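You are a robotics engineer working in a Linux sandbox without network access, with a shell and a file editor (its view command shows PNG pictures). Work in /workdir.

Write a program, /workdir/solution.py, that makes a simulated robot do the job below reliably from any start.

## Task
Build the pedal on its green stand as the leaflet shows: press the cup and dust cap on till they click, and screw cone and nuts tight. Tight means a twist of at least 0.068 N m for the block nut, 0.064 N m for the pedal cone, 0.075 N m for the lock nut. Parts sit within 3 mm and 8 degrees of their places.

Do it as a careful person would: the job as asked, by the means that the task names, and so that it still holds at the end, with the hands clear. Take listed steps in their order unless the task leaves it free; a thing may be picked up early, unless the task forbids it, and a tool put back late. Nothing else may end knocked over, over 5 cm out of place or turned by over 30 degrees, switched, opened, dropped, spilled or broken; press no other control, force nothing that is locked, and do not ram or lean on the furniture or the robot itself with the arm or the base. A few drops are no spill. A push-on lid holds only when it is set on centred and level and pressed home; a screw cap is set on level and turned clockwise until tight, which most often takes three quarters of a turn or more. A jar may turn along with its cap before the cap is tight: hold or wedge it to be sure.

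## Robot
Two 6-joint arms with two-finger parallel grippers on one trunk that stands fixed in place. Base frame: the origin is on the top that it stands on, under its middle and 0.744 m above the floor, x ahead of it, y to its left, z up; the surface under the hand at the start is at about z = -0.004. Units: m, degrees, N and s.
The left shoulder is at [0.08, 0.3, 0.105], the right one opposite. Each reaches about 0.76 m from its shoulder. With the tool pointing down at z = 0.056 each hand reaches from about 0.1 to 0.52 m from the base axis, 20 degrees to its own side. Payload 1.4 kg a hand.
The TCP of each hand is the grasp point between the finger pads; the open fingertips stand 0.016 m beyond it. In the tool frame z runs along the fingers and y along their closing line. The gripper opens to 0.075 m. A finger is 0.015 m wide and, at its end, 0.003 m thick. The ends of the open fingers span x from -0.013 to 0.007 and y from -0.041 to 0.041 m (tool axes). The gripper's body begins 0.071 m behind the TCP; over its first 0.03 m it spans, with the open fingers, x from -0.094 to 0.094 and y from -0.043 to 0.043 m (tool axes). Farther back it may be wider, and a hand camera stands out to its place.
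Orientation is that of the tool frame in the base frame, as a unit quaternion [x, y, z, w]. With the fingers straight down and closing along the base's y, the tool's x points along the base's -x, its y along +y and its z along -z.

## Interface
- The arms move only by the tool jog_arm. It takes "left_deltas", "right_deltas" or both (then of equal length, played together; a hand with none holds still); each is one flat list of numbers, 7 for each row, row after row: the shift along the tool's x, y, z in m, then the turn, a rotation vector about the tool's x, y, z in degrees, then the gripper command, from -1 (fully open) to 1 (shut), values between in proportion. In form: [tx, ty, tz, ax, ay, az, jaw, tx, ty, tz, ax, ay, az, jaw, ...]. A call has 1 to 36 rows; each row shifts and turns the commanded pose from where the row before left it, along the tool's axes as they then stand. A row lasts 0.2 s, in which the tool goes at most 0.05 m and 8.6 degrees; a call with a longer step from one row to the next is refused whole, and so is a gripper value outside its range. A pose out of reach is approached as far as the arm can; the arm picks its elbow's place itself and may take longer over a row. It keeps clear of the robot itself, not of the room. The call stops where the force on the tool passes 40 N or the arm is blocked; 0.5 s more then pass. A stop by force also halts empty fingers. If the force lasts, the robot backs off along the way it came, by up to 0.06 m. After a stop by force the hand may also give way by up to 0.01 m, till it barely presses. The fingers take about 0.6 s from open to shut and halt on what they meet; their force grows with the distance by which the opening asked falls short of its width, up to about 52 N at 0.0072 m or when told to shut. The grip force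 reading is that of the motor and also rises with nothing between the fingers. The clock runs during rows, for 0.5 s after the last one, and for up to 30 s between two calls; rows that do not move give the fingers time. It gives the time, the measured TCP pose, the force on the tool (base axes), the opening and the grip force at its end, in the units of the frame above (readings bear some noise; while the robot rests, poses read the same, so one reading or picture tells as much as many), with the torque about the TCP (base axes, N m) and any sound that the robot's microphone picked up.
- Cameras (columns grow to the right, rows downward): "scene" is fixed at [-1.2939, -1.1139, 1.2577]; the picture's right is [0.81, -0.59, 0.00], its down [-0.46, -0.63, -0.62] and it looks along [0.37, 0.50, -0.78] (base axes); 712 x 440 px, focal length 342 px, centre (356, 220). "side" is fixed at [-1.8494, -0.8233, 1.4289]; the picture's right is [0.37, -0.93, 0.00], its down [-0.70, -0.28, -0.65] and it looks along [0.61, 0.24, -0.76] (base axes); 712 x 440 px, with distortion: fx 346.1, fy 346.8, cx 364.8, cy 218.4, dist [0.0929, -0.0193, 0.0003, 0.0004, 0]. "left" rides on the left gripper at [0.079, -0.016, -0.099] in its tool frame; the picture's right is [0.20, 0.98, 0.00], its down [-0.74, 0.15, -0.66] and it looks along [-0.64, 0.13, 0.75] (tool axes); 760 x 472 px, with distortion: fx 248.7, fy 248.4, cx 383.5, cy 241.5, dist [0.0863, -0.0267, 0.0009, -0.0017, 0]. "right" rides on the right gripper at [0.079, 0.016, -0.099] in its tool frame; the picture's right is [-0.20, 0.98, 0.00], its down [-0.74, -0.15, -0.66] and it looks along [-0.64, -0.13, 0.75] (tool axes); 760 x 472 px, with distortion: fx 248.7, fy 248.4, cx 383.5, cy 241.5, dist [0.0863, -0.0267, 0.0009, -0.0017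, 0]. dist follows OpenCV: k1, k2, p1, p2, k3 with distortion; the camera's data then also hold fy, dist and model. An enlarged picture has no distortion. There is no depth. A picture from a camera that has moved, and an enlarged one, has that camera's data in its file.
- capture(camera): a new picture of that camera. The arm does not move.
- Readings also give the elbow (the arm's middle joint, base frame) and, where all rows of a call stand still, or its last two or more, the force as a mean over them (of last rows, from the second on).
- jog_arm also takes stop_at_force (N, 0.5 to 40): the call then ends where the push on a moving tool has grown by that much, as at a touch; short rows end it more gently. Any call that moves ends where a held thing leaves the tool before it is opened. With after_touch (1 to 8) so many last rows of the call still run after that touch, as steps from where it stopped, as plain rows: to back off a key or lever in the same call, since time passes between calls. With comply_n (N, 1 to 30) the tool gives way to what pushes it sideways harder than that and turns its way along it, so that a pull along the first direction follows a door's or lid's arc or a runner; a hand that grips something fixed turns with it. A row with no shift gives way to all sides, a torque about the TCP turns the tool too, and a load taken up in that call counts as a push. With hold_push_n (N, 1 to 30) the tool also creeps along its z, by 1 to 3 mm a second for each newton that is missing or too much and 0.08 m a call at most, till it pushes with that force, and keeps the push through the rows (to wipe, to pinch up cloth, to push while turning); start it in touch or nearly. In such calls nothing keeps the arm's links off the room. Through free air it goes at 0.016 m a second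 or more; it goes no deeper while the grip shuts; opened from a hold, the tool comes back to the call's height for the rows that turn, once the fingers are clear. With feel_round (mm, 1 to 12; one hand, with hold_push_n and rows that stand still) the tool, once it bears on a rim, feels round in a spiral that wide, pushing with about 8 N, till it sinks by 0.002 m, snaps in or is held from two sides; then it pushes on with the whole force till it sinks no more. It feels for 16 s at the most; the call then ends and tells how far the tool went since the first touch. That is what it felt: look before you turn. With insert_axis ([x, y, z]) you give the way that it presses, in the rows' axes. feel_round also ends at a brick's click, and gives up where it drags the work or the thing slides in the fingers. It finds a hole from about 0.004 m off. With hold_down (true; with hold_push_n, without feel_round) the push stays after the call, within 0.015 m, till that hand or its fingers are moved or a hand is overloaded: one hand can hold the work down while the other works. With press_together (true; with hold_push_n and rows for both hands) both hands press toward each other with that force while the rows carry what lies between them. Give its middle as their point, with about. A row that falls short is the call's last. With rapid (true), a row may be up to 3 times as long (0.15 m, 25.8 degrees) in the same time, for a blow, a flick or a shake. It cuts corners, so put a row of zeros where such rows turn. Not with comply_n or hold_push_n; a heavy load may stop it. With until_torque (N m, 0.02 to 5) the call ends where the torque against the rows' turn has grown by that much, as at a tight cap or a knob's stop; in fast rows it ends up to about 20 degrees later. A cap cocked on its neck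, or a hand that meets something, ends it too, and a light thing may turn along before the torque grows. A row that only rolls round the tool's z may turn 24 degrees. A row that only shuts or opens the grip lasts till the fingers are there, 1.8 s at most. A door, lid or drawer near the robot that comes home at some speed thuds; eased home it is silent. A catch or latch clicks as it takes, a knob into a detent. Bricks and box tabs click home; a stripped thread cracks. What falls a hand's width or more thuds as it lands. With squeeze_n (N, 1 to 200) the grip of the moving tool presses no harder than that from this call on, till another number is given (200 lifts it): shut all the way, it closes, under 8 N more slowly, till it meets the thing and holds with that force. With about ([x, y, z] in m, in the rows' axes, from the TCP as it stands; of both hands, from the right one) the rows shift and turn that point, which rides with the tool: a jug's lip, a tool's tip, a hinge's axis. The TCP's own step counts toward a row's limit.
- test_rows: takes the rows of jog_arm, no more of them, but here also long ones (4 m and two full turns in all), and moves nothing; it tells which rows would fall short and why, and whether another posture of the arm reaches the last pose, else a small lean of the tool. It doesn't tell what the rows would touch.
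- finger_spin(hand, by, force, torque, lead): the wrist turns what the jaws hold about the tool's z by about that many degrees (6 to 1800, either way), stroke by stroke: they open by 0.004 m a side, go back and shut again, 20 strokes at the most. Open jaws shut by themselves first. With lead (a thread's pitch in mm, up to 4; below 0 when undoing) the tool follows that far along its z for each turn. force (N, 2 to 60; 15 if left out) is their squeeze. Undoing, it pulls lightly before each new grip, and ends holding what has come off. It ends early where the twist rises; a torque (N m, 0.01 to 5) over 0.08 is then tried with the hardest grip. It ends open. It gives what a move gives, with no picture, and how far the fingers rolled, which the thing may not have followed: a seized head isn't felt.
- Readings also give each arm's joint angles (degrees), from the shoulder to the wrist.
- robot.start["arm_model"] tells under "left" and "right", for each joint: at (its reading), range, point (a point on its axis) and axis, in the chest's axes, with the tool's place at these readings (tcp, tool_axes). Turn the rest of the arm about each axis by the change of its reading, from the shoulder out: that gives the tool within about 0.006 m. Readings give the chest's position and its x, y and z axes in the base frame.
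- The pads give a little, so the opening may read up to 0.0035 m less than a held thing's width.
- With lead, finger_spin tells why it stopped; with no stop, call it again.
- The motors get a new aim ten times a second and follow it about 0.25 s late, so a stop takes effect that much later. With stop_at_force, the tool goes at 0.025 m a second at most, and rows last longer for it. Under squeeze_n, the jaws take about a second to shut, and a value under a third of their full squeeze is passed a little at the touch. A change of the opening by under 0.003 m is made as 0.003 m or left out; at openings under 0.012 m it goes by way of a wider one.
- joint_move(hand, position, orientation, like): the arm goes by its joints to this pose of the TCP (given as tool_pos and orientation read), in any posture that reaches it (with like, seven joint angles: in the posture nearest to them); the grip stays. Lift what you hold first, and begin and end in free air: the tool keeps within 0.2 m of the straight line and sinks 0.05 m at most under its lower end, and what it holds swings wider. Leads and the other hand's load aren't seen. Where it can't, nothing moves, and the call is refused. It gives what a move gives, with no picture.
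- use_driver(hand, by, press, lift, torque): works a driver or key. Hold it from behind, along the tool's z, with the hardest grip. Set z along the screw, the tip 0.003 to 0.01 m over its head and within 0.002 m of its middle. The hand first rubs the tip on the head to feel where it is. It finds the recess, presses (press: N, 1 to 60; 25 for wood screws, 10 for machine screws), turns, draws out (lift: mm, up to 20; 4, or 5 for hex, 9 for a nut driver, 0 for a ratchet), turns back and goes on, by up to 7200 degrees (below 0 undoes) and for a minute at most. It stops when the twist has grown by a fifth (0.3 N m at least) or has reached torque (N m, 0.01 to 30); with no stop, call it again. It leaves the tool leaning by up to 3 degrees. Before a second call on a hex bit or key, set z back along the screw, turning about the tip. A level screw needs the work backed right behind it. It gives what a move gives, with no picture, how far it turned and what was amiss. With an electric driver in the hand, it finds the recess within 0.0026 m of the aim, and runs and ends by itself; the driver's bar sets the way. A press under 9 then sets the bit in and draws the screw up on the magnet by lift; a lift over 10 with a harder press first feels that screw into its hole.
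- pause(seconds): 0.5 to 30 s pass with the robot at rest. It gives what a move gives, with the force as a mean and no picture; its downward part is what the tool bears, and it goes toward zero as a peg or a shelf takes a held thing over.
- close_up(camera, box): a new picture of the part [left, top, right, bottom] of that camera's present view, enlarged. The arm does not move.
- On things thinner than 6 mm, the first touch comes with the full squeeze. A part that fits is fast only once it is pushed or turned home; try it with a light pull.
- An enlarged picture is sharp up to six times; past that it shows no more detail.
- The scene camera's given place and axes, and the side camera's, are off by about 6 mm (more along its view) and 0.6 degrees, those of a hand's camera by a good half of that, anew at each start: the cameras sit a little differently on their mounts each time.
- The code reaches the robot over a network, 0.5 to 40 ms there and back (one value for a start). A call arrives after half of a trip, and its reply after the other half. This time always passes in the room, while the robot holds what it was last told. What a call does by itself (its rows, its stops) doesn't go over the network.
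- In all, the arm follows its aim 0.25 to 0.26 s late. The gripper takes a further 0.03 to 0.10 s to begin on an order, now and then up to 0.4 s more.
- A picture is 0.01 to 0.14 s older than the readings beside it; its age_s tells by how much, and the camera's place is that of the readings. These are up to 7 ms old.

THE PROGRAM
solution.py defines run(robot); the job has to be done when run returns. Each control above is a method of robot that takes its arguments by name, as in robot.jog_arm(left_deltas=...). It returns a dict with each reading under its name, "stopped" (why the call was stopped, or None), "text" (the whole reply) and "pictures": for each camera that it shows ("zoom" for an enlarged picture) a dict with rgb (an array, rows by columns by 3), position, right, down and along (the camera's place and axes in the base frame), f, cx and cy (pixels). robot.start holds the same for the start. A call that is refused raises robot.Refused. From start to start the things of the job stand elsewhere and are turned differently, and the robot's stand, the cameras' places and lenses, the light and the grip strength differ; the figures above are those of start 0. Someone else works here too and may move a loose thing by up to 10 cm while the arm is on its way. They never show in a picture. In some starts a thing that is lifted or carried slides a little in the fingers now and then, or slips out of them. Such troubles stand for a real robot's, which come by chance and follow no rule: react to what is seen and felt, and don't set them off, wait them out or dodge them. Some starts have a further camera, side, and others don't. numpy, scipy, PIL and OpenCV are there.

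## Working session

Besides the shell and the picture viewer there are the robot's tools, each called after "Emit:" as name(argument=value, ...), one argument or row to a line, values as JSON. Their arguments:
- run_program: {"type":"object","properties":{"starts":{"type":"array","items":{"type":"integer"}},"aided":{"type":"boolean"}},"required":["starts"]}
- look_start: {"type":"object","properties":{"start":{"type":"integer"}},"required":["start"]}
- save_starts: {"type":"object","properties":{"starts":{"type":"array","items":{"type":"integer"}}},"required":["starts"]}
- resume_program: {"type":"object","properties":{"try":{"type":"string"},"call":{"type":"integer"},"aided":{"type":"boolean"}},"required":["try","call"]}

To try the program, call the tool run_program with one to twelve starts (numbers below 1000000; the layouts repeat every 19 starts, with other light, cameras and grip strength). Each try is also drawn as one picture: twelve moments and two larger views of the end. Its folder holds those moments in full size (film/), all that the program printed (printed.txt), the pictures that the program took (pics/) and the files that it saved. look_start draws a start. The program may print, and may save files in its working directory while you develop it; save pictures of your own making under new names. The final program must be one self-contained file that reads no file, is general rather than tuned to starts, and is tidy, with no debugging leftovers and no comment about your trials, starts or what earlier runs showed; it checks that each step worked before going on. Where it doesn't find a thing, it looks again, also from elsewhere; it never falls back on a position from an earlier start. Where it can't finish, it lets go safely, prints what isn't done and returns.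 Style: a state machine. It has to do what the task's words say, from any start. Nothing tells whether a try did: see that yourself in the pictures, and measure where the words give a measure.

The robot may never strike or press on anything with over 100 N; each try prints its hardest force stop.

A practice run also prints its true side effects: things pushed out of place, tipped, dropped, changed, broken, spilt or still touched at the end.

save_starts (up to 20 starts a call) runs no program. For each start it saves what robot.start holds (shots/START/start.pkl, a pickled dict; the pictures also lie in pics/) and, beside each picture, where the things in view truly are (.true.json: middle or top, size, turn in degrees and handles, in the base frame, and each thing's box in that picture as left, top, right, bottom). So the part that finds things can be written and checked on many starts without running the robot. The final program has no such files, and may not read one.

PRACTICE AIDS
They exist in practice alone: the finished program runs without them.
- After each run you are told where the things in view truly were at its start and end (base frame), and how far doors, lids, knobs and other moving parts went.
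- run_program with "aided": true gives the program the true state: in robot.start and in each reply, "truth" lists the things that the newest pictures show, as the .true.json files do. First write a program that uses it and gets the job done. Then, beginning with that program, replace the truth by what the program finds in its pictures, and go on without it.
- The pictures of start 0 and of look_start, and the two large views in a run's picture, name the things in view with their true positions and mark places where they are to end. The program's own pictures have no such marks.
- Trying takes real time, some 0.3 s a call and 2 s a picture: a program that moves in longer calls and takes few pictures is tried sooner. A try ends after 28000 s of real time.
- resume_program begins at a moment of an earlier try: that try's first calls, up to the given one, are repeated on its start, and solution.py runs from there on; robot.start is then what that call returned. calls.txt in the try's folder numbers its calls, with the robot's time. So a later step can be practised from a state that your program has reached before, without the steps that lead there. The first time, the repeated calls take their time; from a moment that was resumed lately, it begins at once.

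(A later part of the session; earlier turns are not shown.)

```bash
cd /workdir && ls -la . src dev runs && wc -l src/*.py dev/*.py
```

```text
.:
total 64
drwxr-xr-x  8 agent agent  4096 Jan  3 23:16 .
drwxr-xr-x 22 root  root   4096 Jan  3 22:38 ..
drwxr-xr-x  2 agent agent  4096 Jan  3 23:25 dev
drwxr-xr-x  2 agent agent  4096 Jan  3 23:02 pics
drwxr-xr-x 13 agent agent  4096 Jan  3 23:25 runs
drwxr-xr-x 17 agent agent  4096 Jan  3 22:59 shots
-rw-r--r--  1 agent agent 20902 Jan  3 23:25 solution.py
drwxr-xr-x  2 agent agent  4096 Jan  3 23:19 src
drwxr-xr-x  3 agent agent  4096 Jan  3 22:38 start0
-rw-r--r--  1 agent agent   960 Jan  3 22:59 summ.py

dev:
total 248
drwxr-xr-x 2 agent agent   4096 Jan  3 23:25 .
drwxr-xr-x 8 agent agent   4096 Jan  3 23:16 ..
-rw-r--r-- 1 agent agent    986 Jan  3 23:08 an1.py
-rw-r--r-- 1 agent agent 148733 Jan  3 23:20 an2.pkl
-rw-r--r-- 1 agent agent   1008 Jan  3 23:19 an2.py
-rw-r--r-- 1 agent agent   1249 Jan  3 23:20 an3.py
-rw-r--r-- 1 agent agent   2894 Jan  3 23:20 an4.py
-rw-r--r-- 1 agent agent    914 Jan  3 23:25 an5.py
-rw-r--r-- 1 agent agent   1903 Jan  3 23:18 b1.py
-rw-r--r-- 1 agent agent   1766 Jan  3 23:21 b2.py
-rw-r--r-- 1 agent agent    423 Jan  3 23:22 build.py
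-rw-r--r-- 1 agent agent   2509 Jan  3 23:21 bundle.py
-rw-r--r-- 1 agent agent    747 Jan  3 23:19 common.py
-rw-r--r-- 1 agent agent   1429 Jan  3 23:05 exp1.py
-rw-r--r-- 1 agent agent   4144 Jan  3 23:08 exp2.py
-rw-r--r-- 1 agent agent   1251 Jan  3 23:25 exp3.py
-rw-r--r-- 1 agent agent   1929 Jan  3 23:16 fitstand.py
-rw-r--r-- 1 agent agent   2175 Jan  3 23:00 kin.py
-rw-r--r-- 1 agent agent   1556 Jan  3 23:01 look1.py
-rw-r--r-- 1 agent agent    558 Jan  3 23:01 mont.py
-rw-r--r-- 1 agent agent    684 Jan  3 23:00 reach.py
-rw-r--r-- 1 agent agent    758 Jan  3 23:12 show.py
-rw-r--r-- 1 agent agent   9098 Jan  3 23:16 standfits.pkl

runs:
total 52
drwxr-xr-x 13 agent agent 4096 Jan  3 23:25 .
drwxr-xr-x  8 agent agent 4096 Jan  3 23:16 ..
drwxr-xr-x  4 agent agent 4096 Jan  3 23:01 002_start6
drwxr-xr-x  4 agent agent 4096 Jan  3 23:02 003_start6
drwxr-xr-x  4 agent agent 4096 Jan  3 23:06 004_start6
drwxr-xr-x  4 agent agent 4096 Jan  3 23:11 005_start4
drwxr-xr-x  4 agent agent 4096 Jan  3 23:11 005_start6
drwxr-xr-x  4 agent agent 4096 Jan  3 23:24 006_start14
drwxr-xr-x  4 agent agent 4096 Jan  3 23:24 006_start2
drwxr-xr-x  4 agent agent 4096 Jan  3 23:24 006_start22
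drwxr-xr-x  4 agent agent 4096 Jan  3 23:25 006_start7
drwxr-xr-x  4 agent agent 4096 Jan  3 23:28 007_start2
drwxr-xr-x  4 agent agent 4096 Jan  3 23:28 007_start7

src:
total 36
drwxr-xr-x 2 agent agent 4096 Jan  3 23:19 .
drwxr-xr-x 8 agent agent 4096 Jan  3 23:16 ..
-rw-r--r-- 1 agent agent 2343 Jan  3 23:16 a_geom.py
-rw-r--r-- 1 agent agent 5467 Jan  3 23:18 b_shape.py
-rw-r--r-- 1 agent agent 8818 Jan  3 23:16 d_view.py
-rw-r--r-- 1 agent agent 3085 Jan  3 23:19 e_kin.py
   94 src/a_geom.py
  123 src/b_shape.py
  159 src/d_view.py
   62 src/e_kin.py
   22 dev/an1.py
   16 dev/an2.py
   21 dev/an3.py
   44 dev/an4.py
   12 dev/an5.py
   32 dev/b1.py
   31 dev/b2.py
    8 dev/build.py
   43 dev/bundle.py
   14 dev/common.py
   30 dev/exp1.py
   65 dev/exp2.py
   20 dev/exp3.py
   34 dev/fitstand.py
   45 dev/kin.py
   32 dev/look1.py
   13 dev/mont.py
   21 dev/reach.py
   11 dev/show.py
  952 total
```

```bash
cd /workdir && cat src/a_geom.py src/b_shape.py
```

```text
import cv2
import numpy as np
from scipy.spatial import ConvexHull
from scipy.spatial.transform import Rotation

MM = 1e-3
DEG = np.pi / 180
EX, EY, EZ = np.eye(3)


# ---------------------------------------------------------------- geometry

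def unit(v):
    v = np.asarray(v, float)
    return v / np.maximum(np.linalg.norm(v, axis=-1, keepdims=True), 1e-12)


def norm(v):
    return float(np.linalg.norm(v))


def wrap(angle, period=2 * np.pi):
    return (angle + period / 2) % period - period / 2


def heading(v):
    return float(np.arctan2(v[1], v[0]))


def level(azimuth):
    return np.array([np.cos(azimuth), np.sin(azimuth), 0.0])


def rotation(vector):
    return cv2.Rodrigues(np.asarray(vector, float))[0]


def rotation_vector(matrix):
    return Rotation.from_matrix(matrix).as_rotvec()


def skew(v):
    return np.array([[0, -v[2], v[1]], [v[2], 0, -v[0]], [-v[1], v[0], 0]], float)


def pose(position=(0, 0, 0), axes=None):
    result = np.eye(4)
    result[:3, 3] = position
    if axes is not None:
        result[:3, :3] = axes
    return result


def inverse(frame):
    return pose(-frame[:3, :3].T @ frame[:3, 3], frame[:3, :3].T)


def apply(frame, points):
    return np.asarray(points, float) @ frame[:3, :3].T + frame[:3, 3]


def shifted(frame, by):
    return pose(by) @ frame


def turned(frame, vector, about):
    turn = rotation(vector)
    return pose(about - turn @ about, turn) @ frame


def nudged(frame, twist):
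    """The frame after a shift and a turn about its own origin, both in the outer axes."""
    return pose(frame[:3, 3] + twist[:3], rotation(twist[3:]) @ frame[:3, :3])


def difference(frame, reference):
    """The twist that nudges reference onto frame."""
    return np.r_[frame[:3, 3] - reference[:3, 3], rotation_vector(frame[:3, :3] @ reference[:3, :3].T)]


def lever(arm):
    """Maps the twist of a body at one point to its twist at the point that lies arm from there."""
    result = np.eye(6)
    result[:3, 3:] = -skew(arm)
    return result


def spread(shift, turn):
    return np.diag(np.r_[np.broadcast_to(shift, 3), np.broadcast_to(turn, 3)] ** 2.0)


def hand_axes(azimuth, tilt):
    """Fingers that lean by tilt from straight down toward azimuth and close along a level line."""
    return rotation(EZ * azimuth) @ rotation(-EY * tilt) @ np.diag([-1.0, 1.0, -1.0])
from a_geom import *


# ---------------------------------------------------------------- shapes

class Shape:
    """A solid made of convex pieces, with the edges by which it is known in a picture. Sizes in mm."""

    def __init__(self, step):
        self.step = step
        self.points = np.zeros((0, 3))
        self.tangents = np.zeros((0, 3))
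        self.cones = []
        self.hulls = []
        self.corners = np.zeros((0, 3))

    def _edge(self, points, tangents):
        self.points = np.vstack([self.points, points * MM])
        self.tangents = np.vstack([self.tangents, np.broadcast_to(unit(tangents), points.shape)])
        return self

    def _fractions(self, length, least=1):
        count = max(least, round(length / self.step))
        return (np.arange(count) + 0.5) / count

    def line(self, start, end):
        start, end = np.array(start, float), np.array(end, float)
        return self._edge(start + self._fractions(norm(end - start))[:, None] * (end - start), end - start)

    def ring(self, radius, z, x=0.0, start=0.0, sweep=2 * np.pi):
        angle = start + sweep * self._fractions(sweep * radius, round(2 * sweep))
        c, s = np.cos(angle), np.sin(angle)
        return self._edge(np.c_[x + radius * c, radius * s, z + 0 * c], np.c_[-s, c, 0 * c])

    def solid(self, corners):
        corners = np.array(corners, float) * MM
        self.hulls.append(np.unique(ConvexHull(corners).equations.round(7), axis=0))
        self.corners = np.vstack([self.corners, corners])
        return self

    def lathe(self, profile, x=0.0, smooth=()):
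        """A round body from (radius, z) pairs, bottom up; at the pairs numbered in smooth no edge shows."""
        angle = np.arange(16) * np.pi / 8
        for i, (radius, z) in enumerate(profile):
            if i not in smooth:
                self.ring(radius, z, x)
        for (r0, z0), (r1, z1) in zip(profile, profile[1:]):
            if z1 > z0:
                self.cones.append((x, r0, z0, r1, z1))
                self.solid([(x + r * np.cos(a), r * np.sin(a), z) for r, z in ((r0, z0), (r1, z1)) for a in angle])
        return self

    def prism(self, polygon, low, high, upright_edges=True):
        for a, b in zip(polygon, np.roll(polygon, 1, axis=0)):
            self.line((*a, low), (*b, low)).line((*a, high), (*b, high))
            if upright_edges:
                self.line((*a, low), (*a, high))
        return self.solid([(*p, z) for p in polygon for z in (low, high)])

    def edges(self, eye):
        """Points and tangents of the fixed edges and of the round sides' outline as seen from eye."""
        points, tangents = [self.points], [self.tangents]
        for x, r0, z0, r1, z1 in self.cones:
            to_eye = eye / MM - (x, 0, z0)
            cosine = (r0 + (r1 - r0) * to_eye[2] / (z1 - z0)) / max(norm(to_eye[:2]), 1e-6)
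            if abs(cosine) < 1:
                along = self._fractions(np.hypot(r1 - r0, z1 - z0))[:, None]
                for sign in (-1, 1):
                    out = level(heading(to_eye) + sign * np.arccos(cosine))
                    start, end = r0 * out + (x, 0, z0), r1 * out + (x, 0, z1)
                    points.append((start + along * (end - start)) * MM)
                    tangents.append(np.tile(unit(end - start), (len(along), 1)))
        return np.vstack(points), np.vstack(tangents)

    def hides(self, points, eye, margin):
        """Which of the points this solid, grown by margin, hides from eye."""
        hidden = np.zeros(len(points), bool)
        for hull in self.hulls:
            near = points @ hull[:, :3].T + hull[:, 3] - margin
            rise = hull[:, :3] @ eye + hull[:, 3] - margin - near
            rise[np.abs(rise) < 1e-12] = 1e-12
            crossing = -near / rise
            enter = np.where(rise < 0, crossing, 0.0).max(axis=1, initial=0.0)
            leave = np.where(rise > 0, crossing, 1.0).min(axis=1, initial=1.0)
            hidden |= enter < leave
        return hidden

    def gap(self, points):
        """A lower bound of the distance between the points and this solid."""
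        return min((points @ hull[:, :3].T + hull[:, 3]).max(axis=1).min() for hull in self.hulls)


def rectangle(half_x, half_y, x=0.0):
    return np.array([(x + half_x, half_y), (x - half_x, half_y), (x - half_x, -half_y), (x + half_x, -half_y)])


def hexagon(flats):
    return np.array([level(a)[:2] for a in (np.arange(6) + 0.5) * np.pi / 3]) * flats / np.sqrt(3)


def stadium(half_span, radius):
    arc = np.array([level(a)[:2] for a in np.linspace(-np.pi / 2, np.pi / 2, 13)]) * radius + (half_span, 0)
    return np.vstack([arc, -arc])


def visible_edges(bodies, eye, blockers=()):
    """Edge points and tangents of bodies, a list of (shape, pose), that neither they nor the blockers hide."""
    points, tangents = [], []
    for shape, frame in bodies:
        p, t = shape.edges(apply(inverse(frame), eye))
        points.append(apply(frame, p))
        tangents.append(t @ frame[:3, :3].T)
    points, tangents = np.vstack(points), np.vstack(tangents)
    for group, margin in ((bodies, -0.08 * MM), (blockers, 0.4 * MM)):
        for shape, frame in group:
            back = inverse(frame)
            shown = ~shape.hides(apply(back, points), apply(back, eye), margin)
            points, tangents = points[shown], tangents[shown]
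    return points, tangents


def placed(bodies, frame):
    return [(shape, frame @ own) for shape, own in bodies]
```

```bash
cd /workdir && cat src/d_view.py src/e_kin.py dev/build.py dev/common.py dev/show.py
```

```text
from b_shape import *


# ---------------------------------------------------------------- pictures

class View:
    """One picture, with the pose of its camera and the bodies that stand in its way."""
    BINS = 12

    def __init__(self, picture, frame, blockers=()):
        self.rgb = picture["rgb"]
        self.frame = frame
        self.blockers = list(blockers)
        self.focal = np.array([picture["f"], picture.get("fy", picture["f"])], float)
        self.centre = np.array([picture["cx"], picture["cy"]], float) - 0.5
        self.dist = np.array(picture.get("dist", np.zeros(5)), float)
        self.size = np.array(self.rgb.shape[1::-1])
        r, g, b = cv2.split(np.log(cv2.GaussianBlur(self.rgb.astype(np.float32), (0, 0), 0.9) + 25))
        self.tone = cv2.merge([(r + g + b) / 3, 1.2 * (r - b), 1.2 * (g - (r + b) / 2)])
        self.slope_u = cv2.Sobel(self.tone, cv2.CV_32F, 1, 0, scale=1 / 8)
        self.slope_v = cv2.Sobel(self.tone, cv2.CV_32F, 0, 1, scale=1 / 8)
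        strength = np.sqrt((self.slope_u[::4, ::4] ** 2 + self.slope_v[::4, ::4] ** 2).sum(axis=2))
        self.faint = max(0.012, 2.5 * float(np.percentile(strength, 40)))
        self._maps = {}

    @property
    def eye(self):
        return self.frame[:3, 3]

    def project(self, points):
        local = apply(inverse(self.frame), np.atleast_2d(points))
        x, y = (local[:, :2] / np.maximum(local[:, 2:], 1e-3)).T
        k1, k2, p1, p2, _ = self.dist
        r2 = np.minimum(x * x + y * y, 3.2)
        radial = 1 + k1 * r2 + k2 * r2 * r2
        bent = np.c_[x * radial + 2 * p1 * x * y + p2 * (r2 + 2 * x * x),
                     y * radial + 2 * p2 * x * y + p1 * (r2 + 2 * y * y)]
        return np.where((r2 < 3.2)[:, None], bent, np.c_[x, y]) * self.focal + self.centre

    def rays(self, pixels):
        seen = ((np.atleast_2d(pixels) - self.centre) / self.focal).reshape(-1, 1, 2)
        flat = cv2.undistortPoints(seen, np.eye(3), self.dist).reshape(-1, 2)
        return unit(np.c_[flat, np.ones(len(flat))]) @ self.frame[:3, :3].T

    def inside(self, pixels, border=3):
        return ((pixels > border) & (pixels < self.size - 1 - border)).all(axis=1)

    def sample(self, image, pixels):
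        return cv2.remap(image, pixels.astype(np.float32), None, cv2.INTER_LINEAR, borderMode=cv2.BORDER_REPLICATE)

    def trace(self, points, tangents):
        """Where edge points show, and the edges' normals there."""
        pixels = self.project(points)
        along = unit(self.project(points + 0.1 * MM * tangents) - pixels)
        return pixels, np.c_[-along[:, 1], along[:, 0]]

    def outline(self, bodies):
        points, tangents = visible_edges(bodies, self.eye, self.blockers)
        keep = self.inside(self.project(points))
        return points[keep], tangents[keep]

    def nearest_edges(self, pixels, normals, reach):
        """For each point, how far along its normal the likeliest edge lies, and how clear it is (0 to 1)."""
        steps = np.arange(-np.ceil(reach) - 1, np.ceil(reach) + 2)
        grid = pixels[:, None] + steps[None, :, None] * normals[:, None]
        su, sv = self.sample(self.slope_u, grid), self.sample(self.slope_v, grid)
        nu, nv = normals[:, 0, None, None], normals[:, 1, None, None]
        across = ((su * nu + sv * nv) ** 2).sum(axis=2)
        along = ((sv * nu - su * nv) ** 2).sum(axis=2)
        clear = (across / (across + 6 * along + self.faint ** 2))[:, 1:-1]
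        height = np.sqrt(across)
        before, here, after = height[:, :-2], height[:, 1:-1], height[:, 2:]
        peak = (here >= before) & (here > after)
        offset = steps[1:-1] + np.where(peak, 0.5 * (before - after) / np.minimum(before - 2 * here + after, -1e-9), 0)
        best = np.argmax(peak * clear * here ** 0.3 * np.exp(-0.7 * (offset / reach) ** 2), axis=1)
        rows = np.arange(len(pixels))
        return offset[rows, best], (peak * clear)[rows, best]

    def edge_maps(self, cell):
        """For each edge direction, how clearly such an edge shows near each cell of the picture."""
        if cell not in self._maps:
            uu, vv, uv = ((a * b).sum(axis=2) for a, b in ((self.slope_u, self.slope_u), (self.slope_v, self.slope_v),
                                                           (self.slope_u, self.slope_v)))
            maps = []
            for angle in np.arange(self.BINS) * np.pi / self.BINS:
                c, s = float(np.cos(angle)), float(np.sin(angle))
                across = c * c * uu + s * s * vv + 2 * c * s * uv
                clear = across / (across + 6 * (uu + vv - across) + 3 * self.faint ** 2)
                clear = cv2.dilate(cv2.blur(clear, (3, 3)), np.ones((cell + 1 | 1,) * 2, np.uint8))
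                maps.append(cv2.GaussianBlur(clear, (0, 0), cell / 2)[::cell, ::cell])
            self._maps[cell] = np.array(maps)
        return self._maps[cell]

    def slide(self, bodies, reach, cell, count=1):
        """The best (score, shift in pixels) pairs for the bodies' outline slid over the picture."""
        points, tangents = self.outline(bodies)
        if len(points) < 10:
            return []
        keep = np.linspace(0, len(points) - 1, min(len(points), 220)).astype(int)
        pixels, normals = self.trace(points[keep], tangents[keep])
        span = int(np.ceil(reach / cell))
        maps = np.pad(self.edge_maps(cell), ((0, 0), (span, span + 1), (span, span + 1)), constant_values=0.1)
        bins = np.round(np.arctan2(normals[:, 1], normals[:, 0]) * self.BINS / np.pi).astype(int) % self.BINS
        weights = np.bincount(bins // 2, minlength=self.BINS)[bins // 2] ** -0.5
        total = np.zeros((2 * span + 1,) * 2, np.float32)
        for (u, v), k, weight in zip(np.round(pixels / cell).astype(int), bins, weights / weights.sum()):
            total += np.float32(weight) * maps[k, v:v + 2 * span + 1, u:u + 2 * span + 1]
        rows, columns = np.nonzero(total >= cv2.dilate(total, np.ones((5, 5), np.uint8)))
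        order = np.argsort(-total[rows, columns])[:count]
        return [(float(total[rows[i], columns[i]]), cell * np.array([columns[i] - span, rows[i] - span])) for i in order]


class Fit:
    """A pose found in pictures: score is the share of the outline that shows, info what the pictures tell of it."""

    def __init__(self, frame, score=0.0, info=None):
        self.frame, self.score = frame, score
        self.info = np.zeros((6, 6)) if info is None else info


def fit_edges(views, bodies, frame, covariance, expected=None, reaches=(8, 5, 3, 2)):
    """Moves the bodies' frame until their outline lies on the pictures' edges; covariance is that of expected."""
    expected = frame if expected is None else expected
    prior = np.linalg.inv(covariance + 1e-14 * np.eye(6))
    info, hits = np.zeros((6, 6)), []
    for reach in reaches:
        back = inverse(frame)
        outlines = [(view, *view.outline(placed(bodies, frame))) for view in views]
        outlines = [(view, apply(back, p), t @ frame[:3, :3]) for view, p, t in outlines if len(p) >= 6]
        if not outlines:
            return Fit(frame)
        for _ in range(2):
            rows, offsets, clears = [], [], []
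            for view, own_points, own_tangents in outlines:
                points = apply(frame, own_points)
                pixels, normals = view.trace(points, own_tangents @ frame[:3, :3].T)
                offset, clear = view.nearest_edges(pixels, normals, reach)
                pull = np.stack([((view.project(points + 1e-5 * axis) - pixels) * normals).sum(axis=1) * 1e5
                                 for axis in np.eye(3)], axis=1)
                rows.append(np.c_[pull, np.cross(points - frame[:3, 3], pull)])
                offsets.append(offset)
                clears.append(clear)
            rows, offset, clear = np.vstack(rows), np.concatenate(offsets), np.concatenate(clears)
            drift, step = difference(frame, expected), np.zeros(6)
            trust = min(1.0, 60 / len(offset)) / 0.6 ** 2
            for width in (reach, 0.6 * reach, 0.4 * reach):
                weight = trust * clear ** 2 / (1 + ((offset - rows @ step) / width) ** 2) ** 2
                info = rows.T @ (rows * weight[:, None])
                step = np.linalg.solve(info + prior, rows.T @ (weight * offset) - prior @ drift)
            hits = clear * np.exp(-0.5 * ((offset - rows @ step) / 1.5) ** 2)
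            frame = nudged(frame, step)
    return Fit(frame, float(np.mean(hits)), info)


def swung(view, frame, anchor, shift):
    """The frame turned about the camera so that the point anchor shows shift pixels farther on."""
    before, after = unit(anchor - view.eye), view.rays(view.project(anchor) + shift)[0]
    axis = np.cross(before, after)
    return turned(frame, unit(axis) * np.arcsin(min(1.0, norm(axis))), view.eye)
from d_view import *


# ---------------------------------------------------------------- kinematics

class Linkage:
    """One arm's joints as the robot's model gives them. Angles in radians."""
    JOINTS = [0, 1, 3, 4, 5, 6]
    BALANCE = np.array([1, 1, 1, 0.25, 0.25, 0.25])

    def __init__(self, start, side):
        model = start["arm_model"][side]
        chest = pose(start["chest position"], Rotation.from_matrix(np.transpose(start["chest axes"])).as_matrix())
        self.rest = np.array(model["at"])[self.JOINTS] * DEG
        self.limits = np.array(model["range"])[self.JOINTS] * DEG
        self.points = apply(chest, np.array(model["point"])[self.JOINTS])
        self.axes = unit(np.array(model["axis"])[self.JOINTS]) @ chest[:3, :3].T
        self.tool = chest @ pose(model["tcp"], Rotation.from_matrix(np.transpose(model["tool_axes"])).as_matrix())

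    def chain(self, angles):
        """The tool's pose, and a point and the direction of each joint's axis."""
        turn, shift = np.eye(3), np.zeros(3)
        points, axes = np.empty((6, 3)), np.empty((6, 3))
        for i in range(6):
            points[i], axes[i] = turn @ self.points[i] + shift, turn @ self.axes[i]
            turn = turn @ rotation(self.axes[i] * (angles[i] - self.rest[i]))
            shift = points[i] - turn @ self.points[i]
        return pose(shift, turn) @ self.tool, points, axes

    def forward(self, angles):
        return self.chain(angles)[0]

    def jacobian(self, angles):
        tool, points, axes = self.chain(angles)
        return tool, np.vstack([np.cross(axes, tool[:3, 3] - points).T, axes.T])

    def solve(self, goal, seed):
        """Joint angles near seed for a tool pose, whatever the joints' limits; None if the arm is too short."""
        angles = np.array(seed, float)
        for _ in range(25):
            tool, jacobian = self.jacobian(angles)
            error, jacobian = difference(goal, tool) * self.BALANCE, jacobian * self.BALANCE[:, None]
            if norm(error) < 1e-5:
                return angles
            step = np.linalg.solve(jacobian.T @ jacobian + 1e-5 * np.eye(6), jacobian.T @ error)
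            angles += step * min(1.0, 0.5 / np.abs(step).max())
        return None

    def margin(self, angles):
        if angles is None:
            return -np.pi
        return float(min((angles - self.limits[:, 0]).min(), (self.limits[:, 1] - angles).min()))

    def read(self, reply, side):
        """The motors' angles, from the joint readings and the finer reading of the tool's pose together."""
        angles = np.array(reply[side + "_joint angles"])[self.JOINTS] * DEG
        told = pose(reply[side + "_tool_pos"], Rotation.from_quat(reply[side + "_orientation"]).as_matrix())
        tool, jacobian = self.jacobian(angles)
        weight = np.repeat([1 / (0.1 * MM), 1 / (0.06 * DEG)], 3)
        jacobian = jacobian * weight[:, None]
        return angles + np.linalg.solve(jacobian.T @ jacobian + np.eye(6) / (0.06 * DEG) ** 2,
                                        jacobian.T @ (weight * difference(told, tool)))
import glob,re,sys
out=''
for f in sorted(glob.glob('/workdir/src/[0-9a-z]*.py')):
    s=re.sub(r'^from [a-z]_\w+ import \*\n','',open(f).read(),flags=re.M).strip('\n')
    out+=s+('\n' if f.endswith('0_head.py') else '\n\n\n')
for n in sys.argv[1:]: out+=(open(f'/workdir/dev/{n}.py').read() if '=' not in n else n+'\n')+'\n'
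open('/workdir/solution.py','w').write(out.rstrip('\n')+'\n')
compile(out,'solution.py','exec')
import sys,pickle,time; sys.path.insert(0,'/workdir/src')
from e_kin import *
from show import mont
np.set_printoptions(precision=2,suppress=True,linewidth=170)
def camframe(p):
    R=Rotation.from_matrix(np.c_[p['right'],p['down'],p['along']]).as_matrix(); return pose(p['position'],R)
def draw(view,bodies,im=None,col=(255,0,0),sc=1):
    im=(view.rgb.copy() if sc==1 else cv2.resize(view.rgb,None,fx=sc,fy=sc,interpolation=cv2.INTER_CUBIC)) if im is None else im
    p,t=view.outline(bodies)
    if len(p):
        for u,v in (view.project(p)+0.5)*sc-0.5: cv2.circle(im,(int(round(u*16)),int(round(v*16))),14,col,-1,cv2.LINE_AA,4)
    return im
def truthpose(t):
    return pose([*t['centre'][:2],t['foot_top_z'][0]],rotation(EZ*t['yaw']*DEG))
import numpy as np, cv2
from PIL import Image
def mont(ims,out='/workdir/pics/m.png',cols=2,sc=1.0,flip=True,labels=None):
    ims=[np.ascontiguousarray(m[::-1,::-1]) if flip else m.copy() for m in ims]
    if sc!=1: ims=[cv2.resize(m,None,fx=sc,fy=sc,interpolation=cv2.INTER_AREA if sc<1 else cv2.INTER_CUBIC) for m in ims]
    h=max(m.shape[0] for m in ims); w=max(m.shape[1] for m in ims); cols=min(cols,len(ims))
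    W=np.zeros((h*((len(ims)+cols-1)//cols),w*cols,3),np.uint8)
    for i,m in enumerate(ims):
        if labels: cv2.putText(m,str(labels[i]),(3,14),0,0.45,(0,0,0),3); cv2.putText(m,str(labels[i]),(3,14),0,0.45,(255,255,0),1)
        W[(i//cols)*h:(i//cols)*h+m.shape[0],(i%cols)*w:(i%cols)*w+m.shape[1]]=m
    Image.fromarray(W).save(out)
```

```bash
cd /workdir && cat dev/b1.py dev/an2.py dev/fitstand.py dev/b2.py dev/bundle.py
```

```text
from common import *
from bundle import bundle
D=dict(b0=0.3,bh=16.5,px=29,pw=4.9,py=11.7,ph=51,pz=54,pt=2.3,rx=26,rr=2.5,rz=147.5,sr=4.5,sz=137,tr=3.9,tz=165,er=9.2,cr=14,bx=54.8,by=39.8,br=15,bz=32,rc=1.3,rt=1.2,sc=2,st=2.5,rth=137,rtr=2.4)
def plate(s,D,z0,z1):
    k=np.arcsin(D['er']/D['cr'])
    for z in(z0,z1):
        for sg in(-1,1):
            s.ring(D['er'],z,sg*D['rx'],-sg*np.pi/2,np.pi).ring(D['cr'],z,0,k+(sg<0)*np.pi,np.pi-2*k)
            for y in(-D['er'],D['er']): s.line((sg*D['cr']*np.cos(k),y,z),(sg*D['rx'],y,z))
    return s.solid([(*p,z) for p in stadium(D['rx'],D['er']) for z in(z0,z1)]).lathe([(D['cr'],z0),(D['cr'],z1)],smooth=(0,1))
def stand(D):
    s=Shape(2).prism(rectangle(D['bx'],D['by']),D['b0'],D['bh'])
    for x in(-1,1):
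        s.prism(rectangle(D['pw'],D['py'],x*D['px']),D['bh'],D['ph'])
    s.step=1
    for x in(-1,1):
        s.lathe([(D['rr'],D['pz']),(D['rr'],D['rth']),(D['rtr'],D['rth']+.5),(D['rtr'],D['rz']-D['rc']),(D['rt'],D['rz'])],x*D['rx'],smooth=(2,3))
    plate(s,D,D['pz']-D['pt'],D['pz'])
    s.lathe([(D['br'],D['bh']),(D['br'],D['bz'])])
    s.lathe([(D['sr'],D['pz']+10),(D['sr'],D['sz']),(D['tr'],D['sz']+1),(D['tr'],D['tz']-D['sc']),(D['st'],D['tz'])],smooth=(0,2,3))
    return s
if __name__=='__main__':
  fits=pickle.load(open('standfits.pkl','rb')); logs={s:pickle.load(open(f'../runs/005_start{s}/log.pkl','rb'))['log'] for s in(4,6)}
  obs=[]
  mk=lambda D:[(stand(D),np.eye(4))]
  for s,i,F,sc in fits[::2]:
    ps=logs[s][i]['pics']; vs=[View(p,camframe(p)) for p in ps[1:]]
    F=fit_edges(vs[:1],mk(D),F@pose([0,0,.003]),spread(.02,.1),reaches=(10,8,5,3)).frame
    obs.append([vs,F])
  D=bundle(mk,D,[k for k in D if k not in('rx','tz')],obs,(10,8,6,5,4,3))
  for _ in range(2): D=bundle(mk,D,[k for k in D if k not in('rx','tz')],obs)
  mont([draw(obs[i][0][j],placed(mk(D),obs[i][1]),sc=1) for i in(6,19) for j in(0,1)])
from b1 import *
D.update(b0=2.5,bh=18.6,px=28.95,pw=4.9,py=11.7,ph=52.6,pz=55.5,pt=2.5,rr=2.48,rz=148,sr=4.5,sz=138.05,tr=3.9,er=9.1,cr=14.1,bx=54.72,by=39.68,br=15.95,bz=34.1,rc=1.25,rt=1.45,sc=1.5,st=2.9,rth=137.6,rtr=2.5)
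B=[(stand(D),np.eye(4))]
from fitstand import find
out={}
for s in(4,6):
    d=pickle.load(open(f'../runs/005_start{s}/log.pkl','rb')); S=truthpose([t for t in d['truth'] if t['name']=='pedal stand'][0])
    st=pickle.load(open(f'../shots/{s}/start.pkl','rb')); K={h:Linkage(st,h) for h in('left','right')}
    out[s]=[]
    for l in d['log']:
        if l['tag'][:4] not in('view','swee'): continue
        h=l['hand']; p=l['pics'][1 if l['tag']=='view' else 0]; v=View(p,camframe(p)); f=find(v,B,S)
        f=fit_edges([v],B,f.frame,spread(.1,1),reaches=(3,2,2))
        q=K[h].read(l['r'],h)
        out[s].append(dict(tag=l['tag'],h=h,q=q,qc=l['qc'][h]*DEG,cam=v.frame,rel=inverse(v.frame)@f.frame,S=S,score=f.score,info=f.info,F=f.frame))
pickle.dump(out,open('an2.pkl','wb'))
from common import *
D=dict(bh=20,px=27,pw=5,py=12,pz=56,pt=2.5,rx=26,rr=2.5,rz=150,sr=5,sz=137,tr=4,tz=165,er=9,cr=14,bx=55,by=40)
def stand(D):
    s=Shape(3).prism(rectangle(D['bx'],D['by']),0,D['bh'])
    z0=D['pz']-D['pt']
    for x in(-1,1):
        s.prism(rectangle(D['pw'],D['py'],x*D['px']),D['bh'],z0)
    s.step=2
    for x in(-1,1):
        s.lathe([(D['rr'],D['pz']),(D['rr'],D['rz']-1.5),(1,D['rz'])],x*D['rx'],smooth=(1,))
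    s.prism(stadium(D['rx'],D['er']),z0,D['pz'],False).lathe([(D['cr'],z0),(D['cr'],D['pz'])])
    s.lathe([(17,D['bh']),(17,36)],smooth=(1,))
    s.lathe([(D['sr'],D['pz']+10),(D['sr'],D['sz']),(D['tr'],D['sz']+1),(D['tr'],D['tz']-2),(2,D['tz'])],smooth=(0,2,3))
    return s
def find(view,bodies,S):
    best=None
    anchor=apply(S,[0,0,.09]); c=[]
    for roll in (-6,-3,0,3,6):
        F=turned(S,unit(anchor-view.eye)*roll*DEG,anchor)
        for sc,sh in view.slide(placed(bodies,F),view.focal[0]*0.17,max(2,int(view.focal[0]/120)),2): c.append((sc,swung(view,F,anchor,sh)))
    c.sort(key=lambda x:-x[0])
    L=lever(S[:3,3]-view.eye); cov=L@spread(0.015,5*DEG)@L.T
    return max((fit_edges([view],bodies,F,cov,S,(12,8,5,3,2)) for _,F in c[:3]),key=lambda f:f.score)
if __name__=='__main__':
    B=[(stand(D),np.eye(4))]; out=[]; ims=[]
    for s in (4,6):
        d=pickle.load(open(f'../runs/005_start{s}/log.pkl','rb')); S=truthpose([t for t in d['truth'] if t['name']=='pedal stand'][0])
        for i,l in enumerate(d['log']):
            if l['tag']!='view': continue
            t=time.time(); p=l['pics'][1]; v=View(p,camframe(p)); f=find(v,B,S)
            C=S@inverse(f.frame)@v.frame; e=difference(C,v.frame)
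            print(s,i,l['hand'],'%.2f'%f.score,e[:3]/MM,e[3:]/DEG,'%.2fs'%(time.time()-t))
            out.append((s,i,f.frame,f.score)); ims.append(draw(v,placed(B,f.frame)))
    pickle.dump(out,open('standfits.pkl','wb')); mont([ims[i] for i in(0,12,26,40)])
from common import *
from bundle import bundle
D=dict(xa=6.5,xb=-4.5,zt=12,zb=12,xc=9,xd=-35.5,t0=2.9,zk=-14,t1=7.6,t2=14,y1=0,y0=0)
ZU=-25
def finger(D,sg):
    s=Shape(1); near=lambda z:D['xa']+(D['xc']-D['xa'])*(D['zt']-z)/(D['zt']-ZU)
    A=(D['xa'],sg*D['y0'],D['zt']);B=(D['xb'],sg*D['y0'],D['zb']);C=(D['xc'],sg*D['y1'],ZU);E=(D['xd'],sg*D['y1'],ZU)
    O0=(near(D['zt']-1),sg*D['t0'],D['zt']-1);O1=(near(D['zk']),sg*D['t1'],D['zk']);O2=(D['xc'],sg*D['t2'],ZU)
    s.line(B,E).line(O0,O1).line(O1,O2); s.step=.3; s.line(A,B).line(A,(D['xa'],sg*2.5,D['zt']))
    return s
def mk(D):
    f={sg:finger(D,sg) for sg in(-1,1)}
    return lambda v:[(f[sg],pose([0,sg*v.w/2,0])) for sg in(-1,1)]
obs=[]
for s in(4,6):
    L=[l for l in pickle.load(open(f'../runs/005_start{s}/log.pkl','rb'))['log'] if l['tag']=='jaw']
    for h in('left','right'):
        vs=[]
        for l in [l for l in L if l['hand']==h][:3]:
            T=pose(l['r'][h+'_tool_pos'],Rotation.from_quat(l['r'][h+'_orientation']).as_matrix())
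            if not vs: M=inverse(T)@camframe(l['pics'][1]); M[:3,3]=[.079,-.016 if h=='left' else .016,-.099]
            v=View(l['pics'][1],M); v.w=l['r'][h+'_gripper_width']; vs.append(v)
        v=vs[1]; sc,sh=v.slide(mk(D)(v),50,3)[0]; F=swung(v,np.eye(4),np.array([0,0,.012]),sh); F[:3,:3]=np.eye(3)
        obs.append([vs,F])
free=[k for k in D if k not in('zt','xa','y0')]
cov=spread(.01,.0001)
D=bundle(mk,D,['t2'],obs,(25,20,20,15,15,10,10,8,6,5,4,3),cov)
D=bundle(mk,D,free,obs,(8,6,5,4,3),cov)
D=bundle(mk,D,free+['y0'],obs,cov=spread(.01,.001))
for vs,F in obs: print(difference(inverse(F)@vs[0].frame,vs[0].frame)/[MM,MM,MM,DEG,DEG,DEG])
mont([draw(obs[i][0][j],placed(mk(D)(obs[i][0][j]),obs[i][1])) for i in(0,3) for j in(0,2)],sc=.8)
from common import *
def bundle(make,D,free,obs,iters=(5,4,3,3,2,2,2,2),cov=None,verbose=True):
    """obs: list of [views, frame]; make(D)->bodies"""
    D=dict(D)
    for reach in iters:
        B0=make(D); Bs=[]
        for k in free:
            Bs.append([(e,make({**D,k:D[k]+e})) for e in(0.003,-0.003)])
        H=np.eye(len(free))*1.0; g=np.zeros(len(free)); keep=[]; sc=[]
        def alle(B,eye):
            E=[s.edges(apply(inverse(f),eye)) for s,f in B]
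            return np.vstack([apply(f,e[0]) for e,(s,f) in zip(E,B)]),np.vstack([e[1]@f[:3,:3].T for e,(s,f) in zip(E,B)])
        for views,F in obs:
            JA=[];JB=[];O=[];W=[]
            for v in views:
                B=B0(v) if callable(B0) else B0
                eye=apply(inverse(F),v.eye); P,T=alle(B,eye)
                m=np.ones(len(P),bool)
                for s,f in B: m&=~s.hides(apply(inverse(f),P),apply(inverse(f),eye),-0.08*MM)
                Pw=apply(F,P)
                for s,f in v.blockers: m&=~s.hides(apply(inverse(f),Pw),apply(inverse(f),v.eye),0.5*MM)
                m&=v.inside(v.project(Pw))
                if m.sum()<5: continue
                Pw=Pw[m]; px,n=v.trace(Pw,T[m]@F[:3,:3].T); off,cl=v.nearest_edges(px,n,reach)
                pull=np.stack([((v.project(Pw+1e-5*a)-px)*n).sum(1)*1e5 for a in np.eye(3)],1)
                cols=[]
                for alt in Bs:
                    for e,B2 in alt:
                        P2=alle(B2(v) if callable(B2) else B2,eye)[0]
                        if len(P2)==len(P): cols.append((((P2-P)[m]@F[:3,:3].T)*pull).sum(1)/e); break
                    else: cols.append(np.zeros(m.sum()))
                JA.append(np.c_[pull,np.cross(Pw-F[:3,3],pull)]); JB.append(np.array(cols).T); O.append(off); W.append(cl**2/(1+(off/(0.5*reach))**2)**2)
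                sc.append(np.mean(cl*np.exp(-.5*(off/1.5)**2)))
            if not JA: keep.append(None); continue
            A=np.vstack(JA);Bm=np.vstack(JB);o=np.concatenate(O);w=np.concatenate(W)
            AA=np.linalg.inv(A.T@(A*w[:,None])+(np.eye(6)*10 if cov is None else np.linalg.inv(cov))); AB=A.T@(Bm*w[:,None]); Ao=A.T@(w*o)
            H+=Bm.T@(Bm*w[:,None])-AB.T@AA@AB; g+=Bm.T@(w*o)-AB.T@AA@Ao; keep.append((AA,AB,Ao))
        d=np.linalg.solve(H,g)
        for k,x in zip(free,d): D[k]+=x
        for o,kk in zip(obs,keep):
            if kk: o[1]=nudged(o[1],kk[0]@(kk[2]-kk[1]@d))
    if verbose: print('score %.3f'%np.mean(sc),' '.join('%s=%.2f'%(k,D[k]) for k in free))
    return D
```

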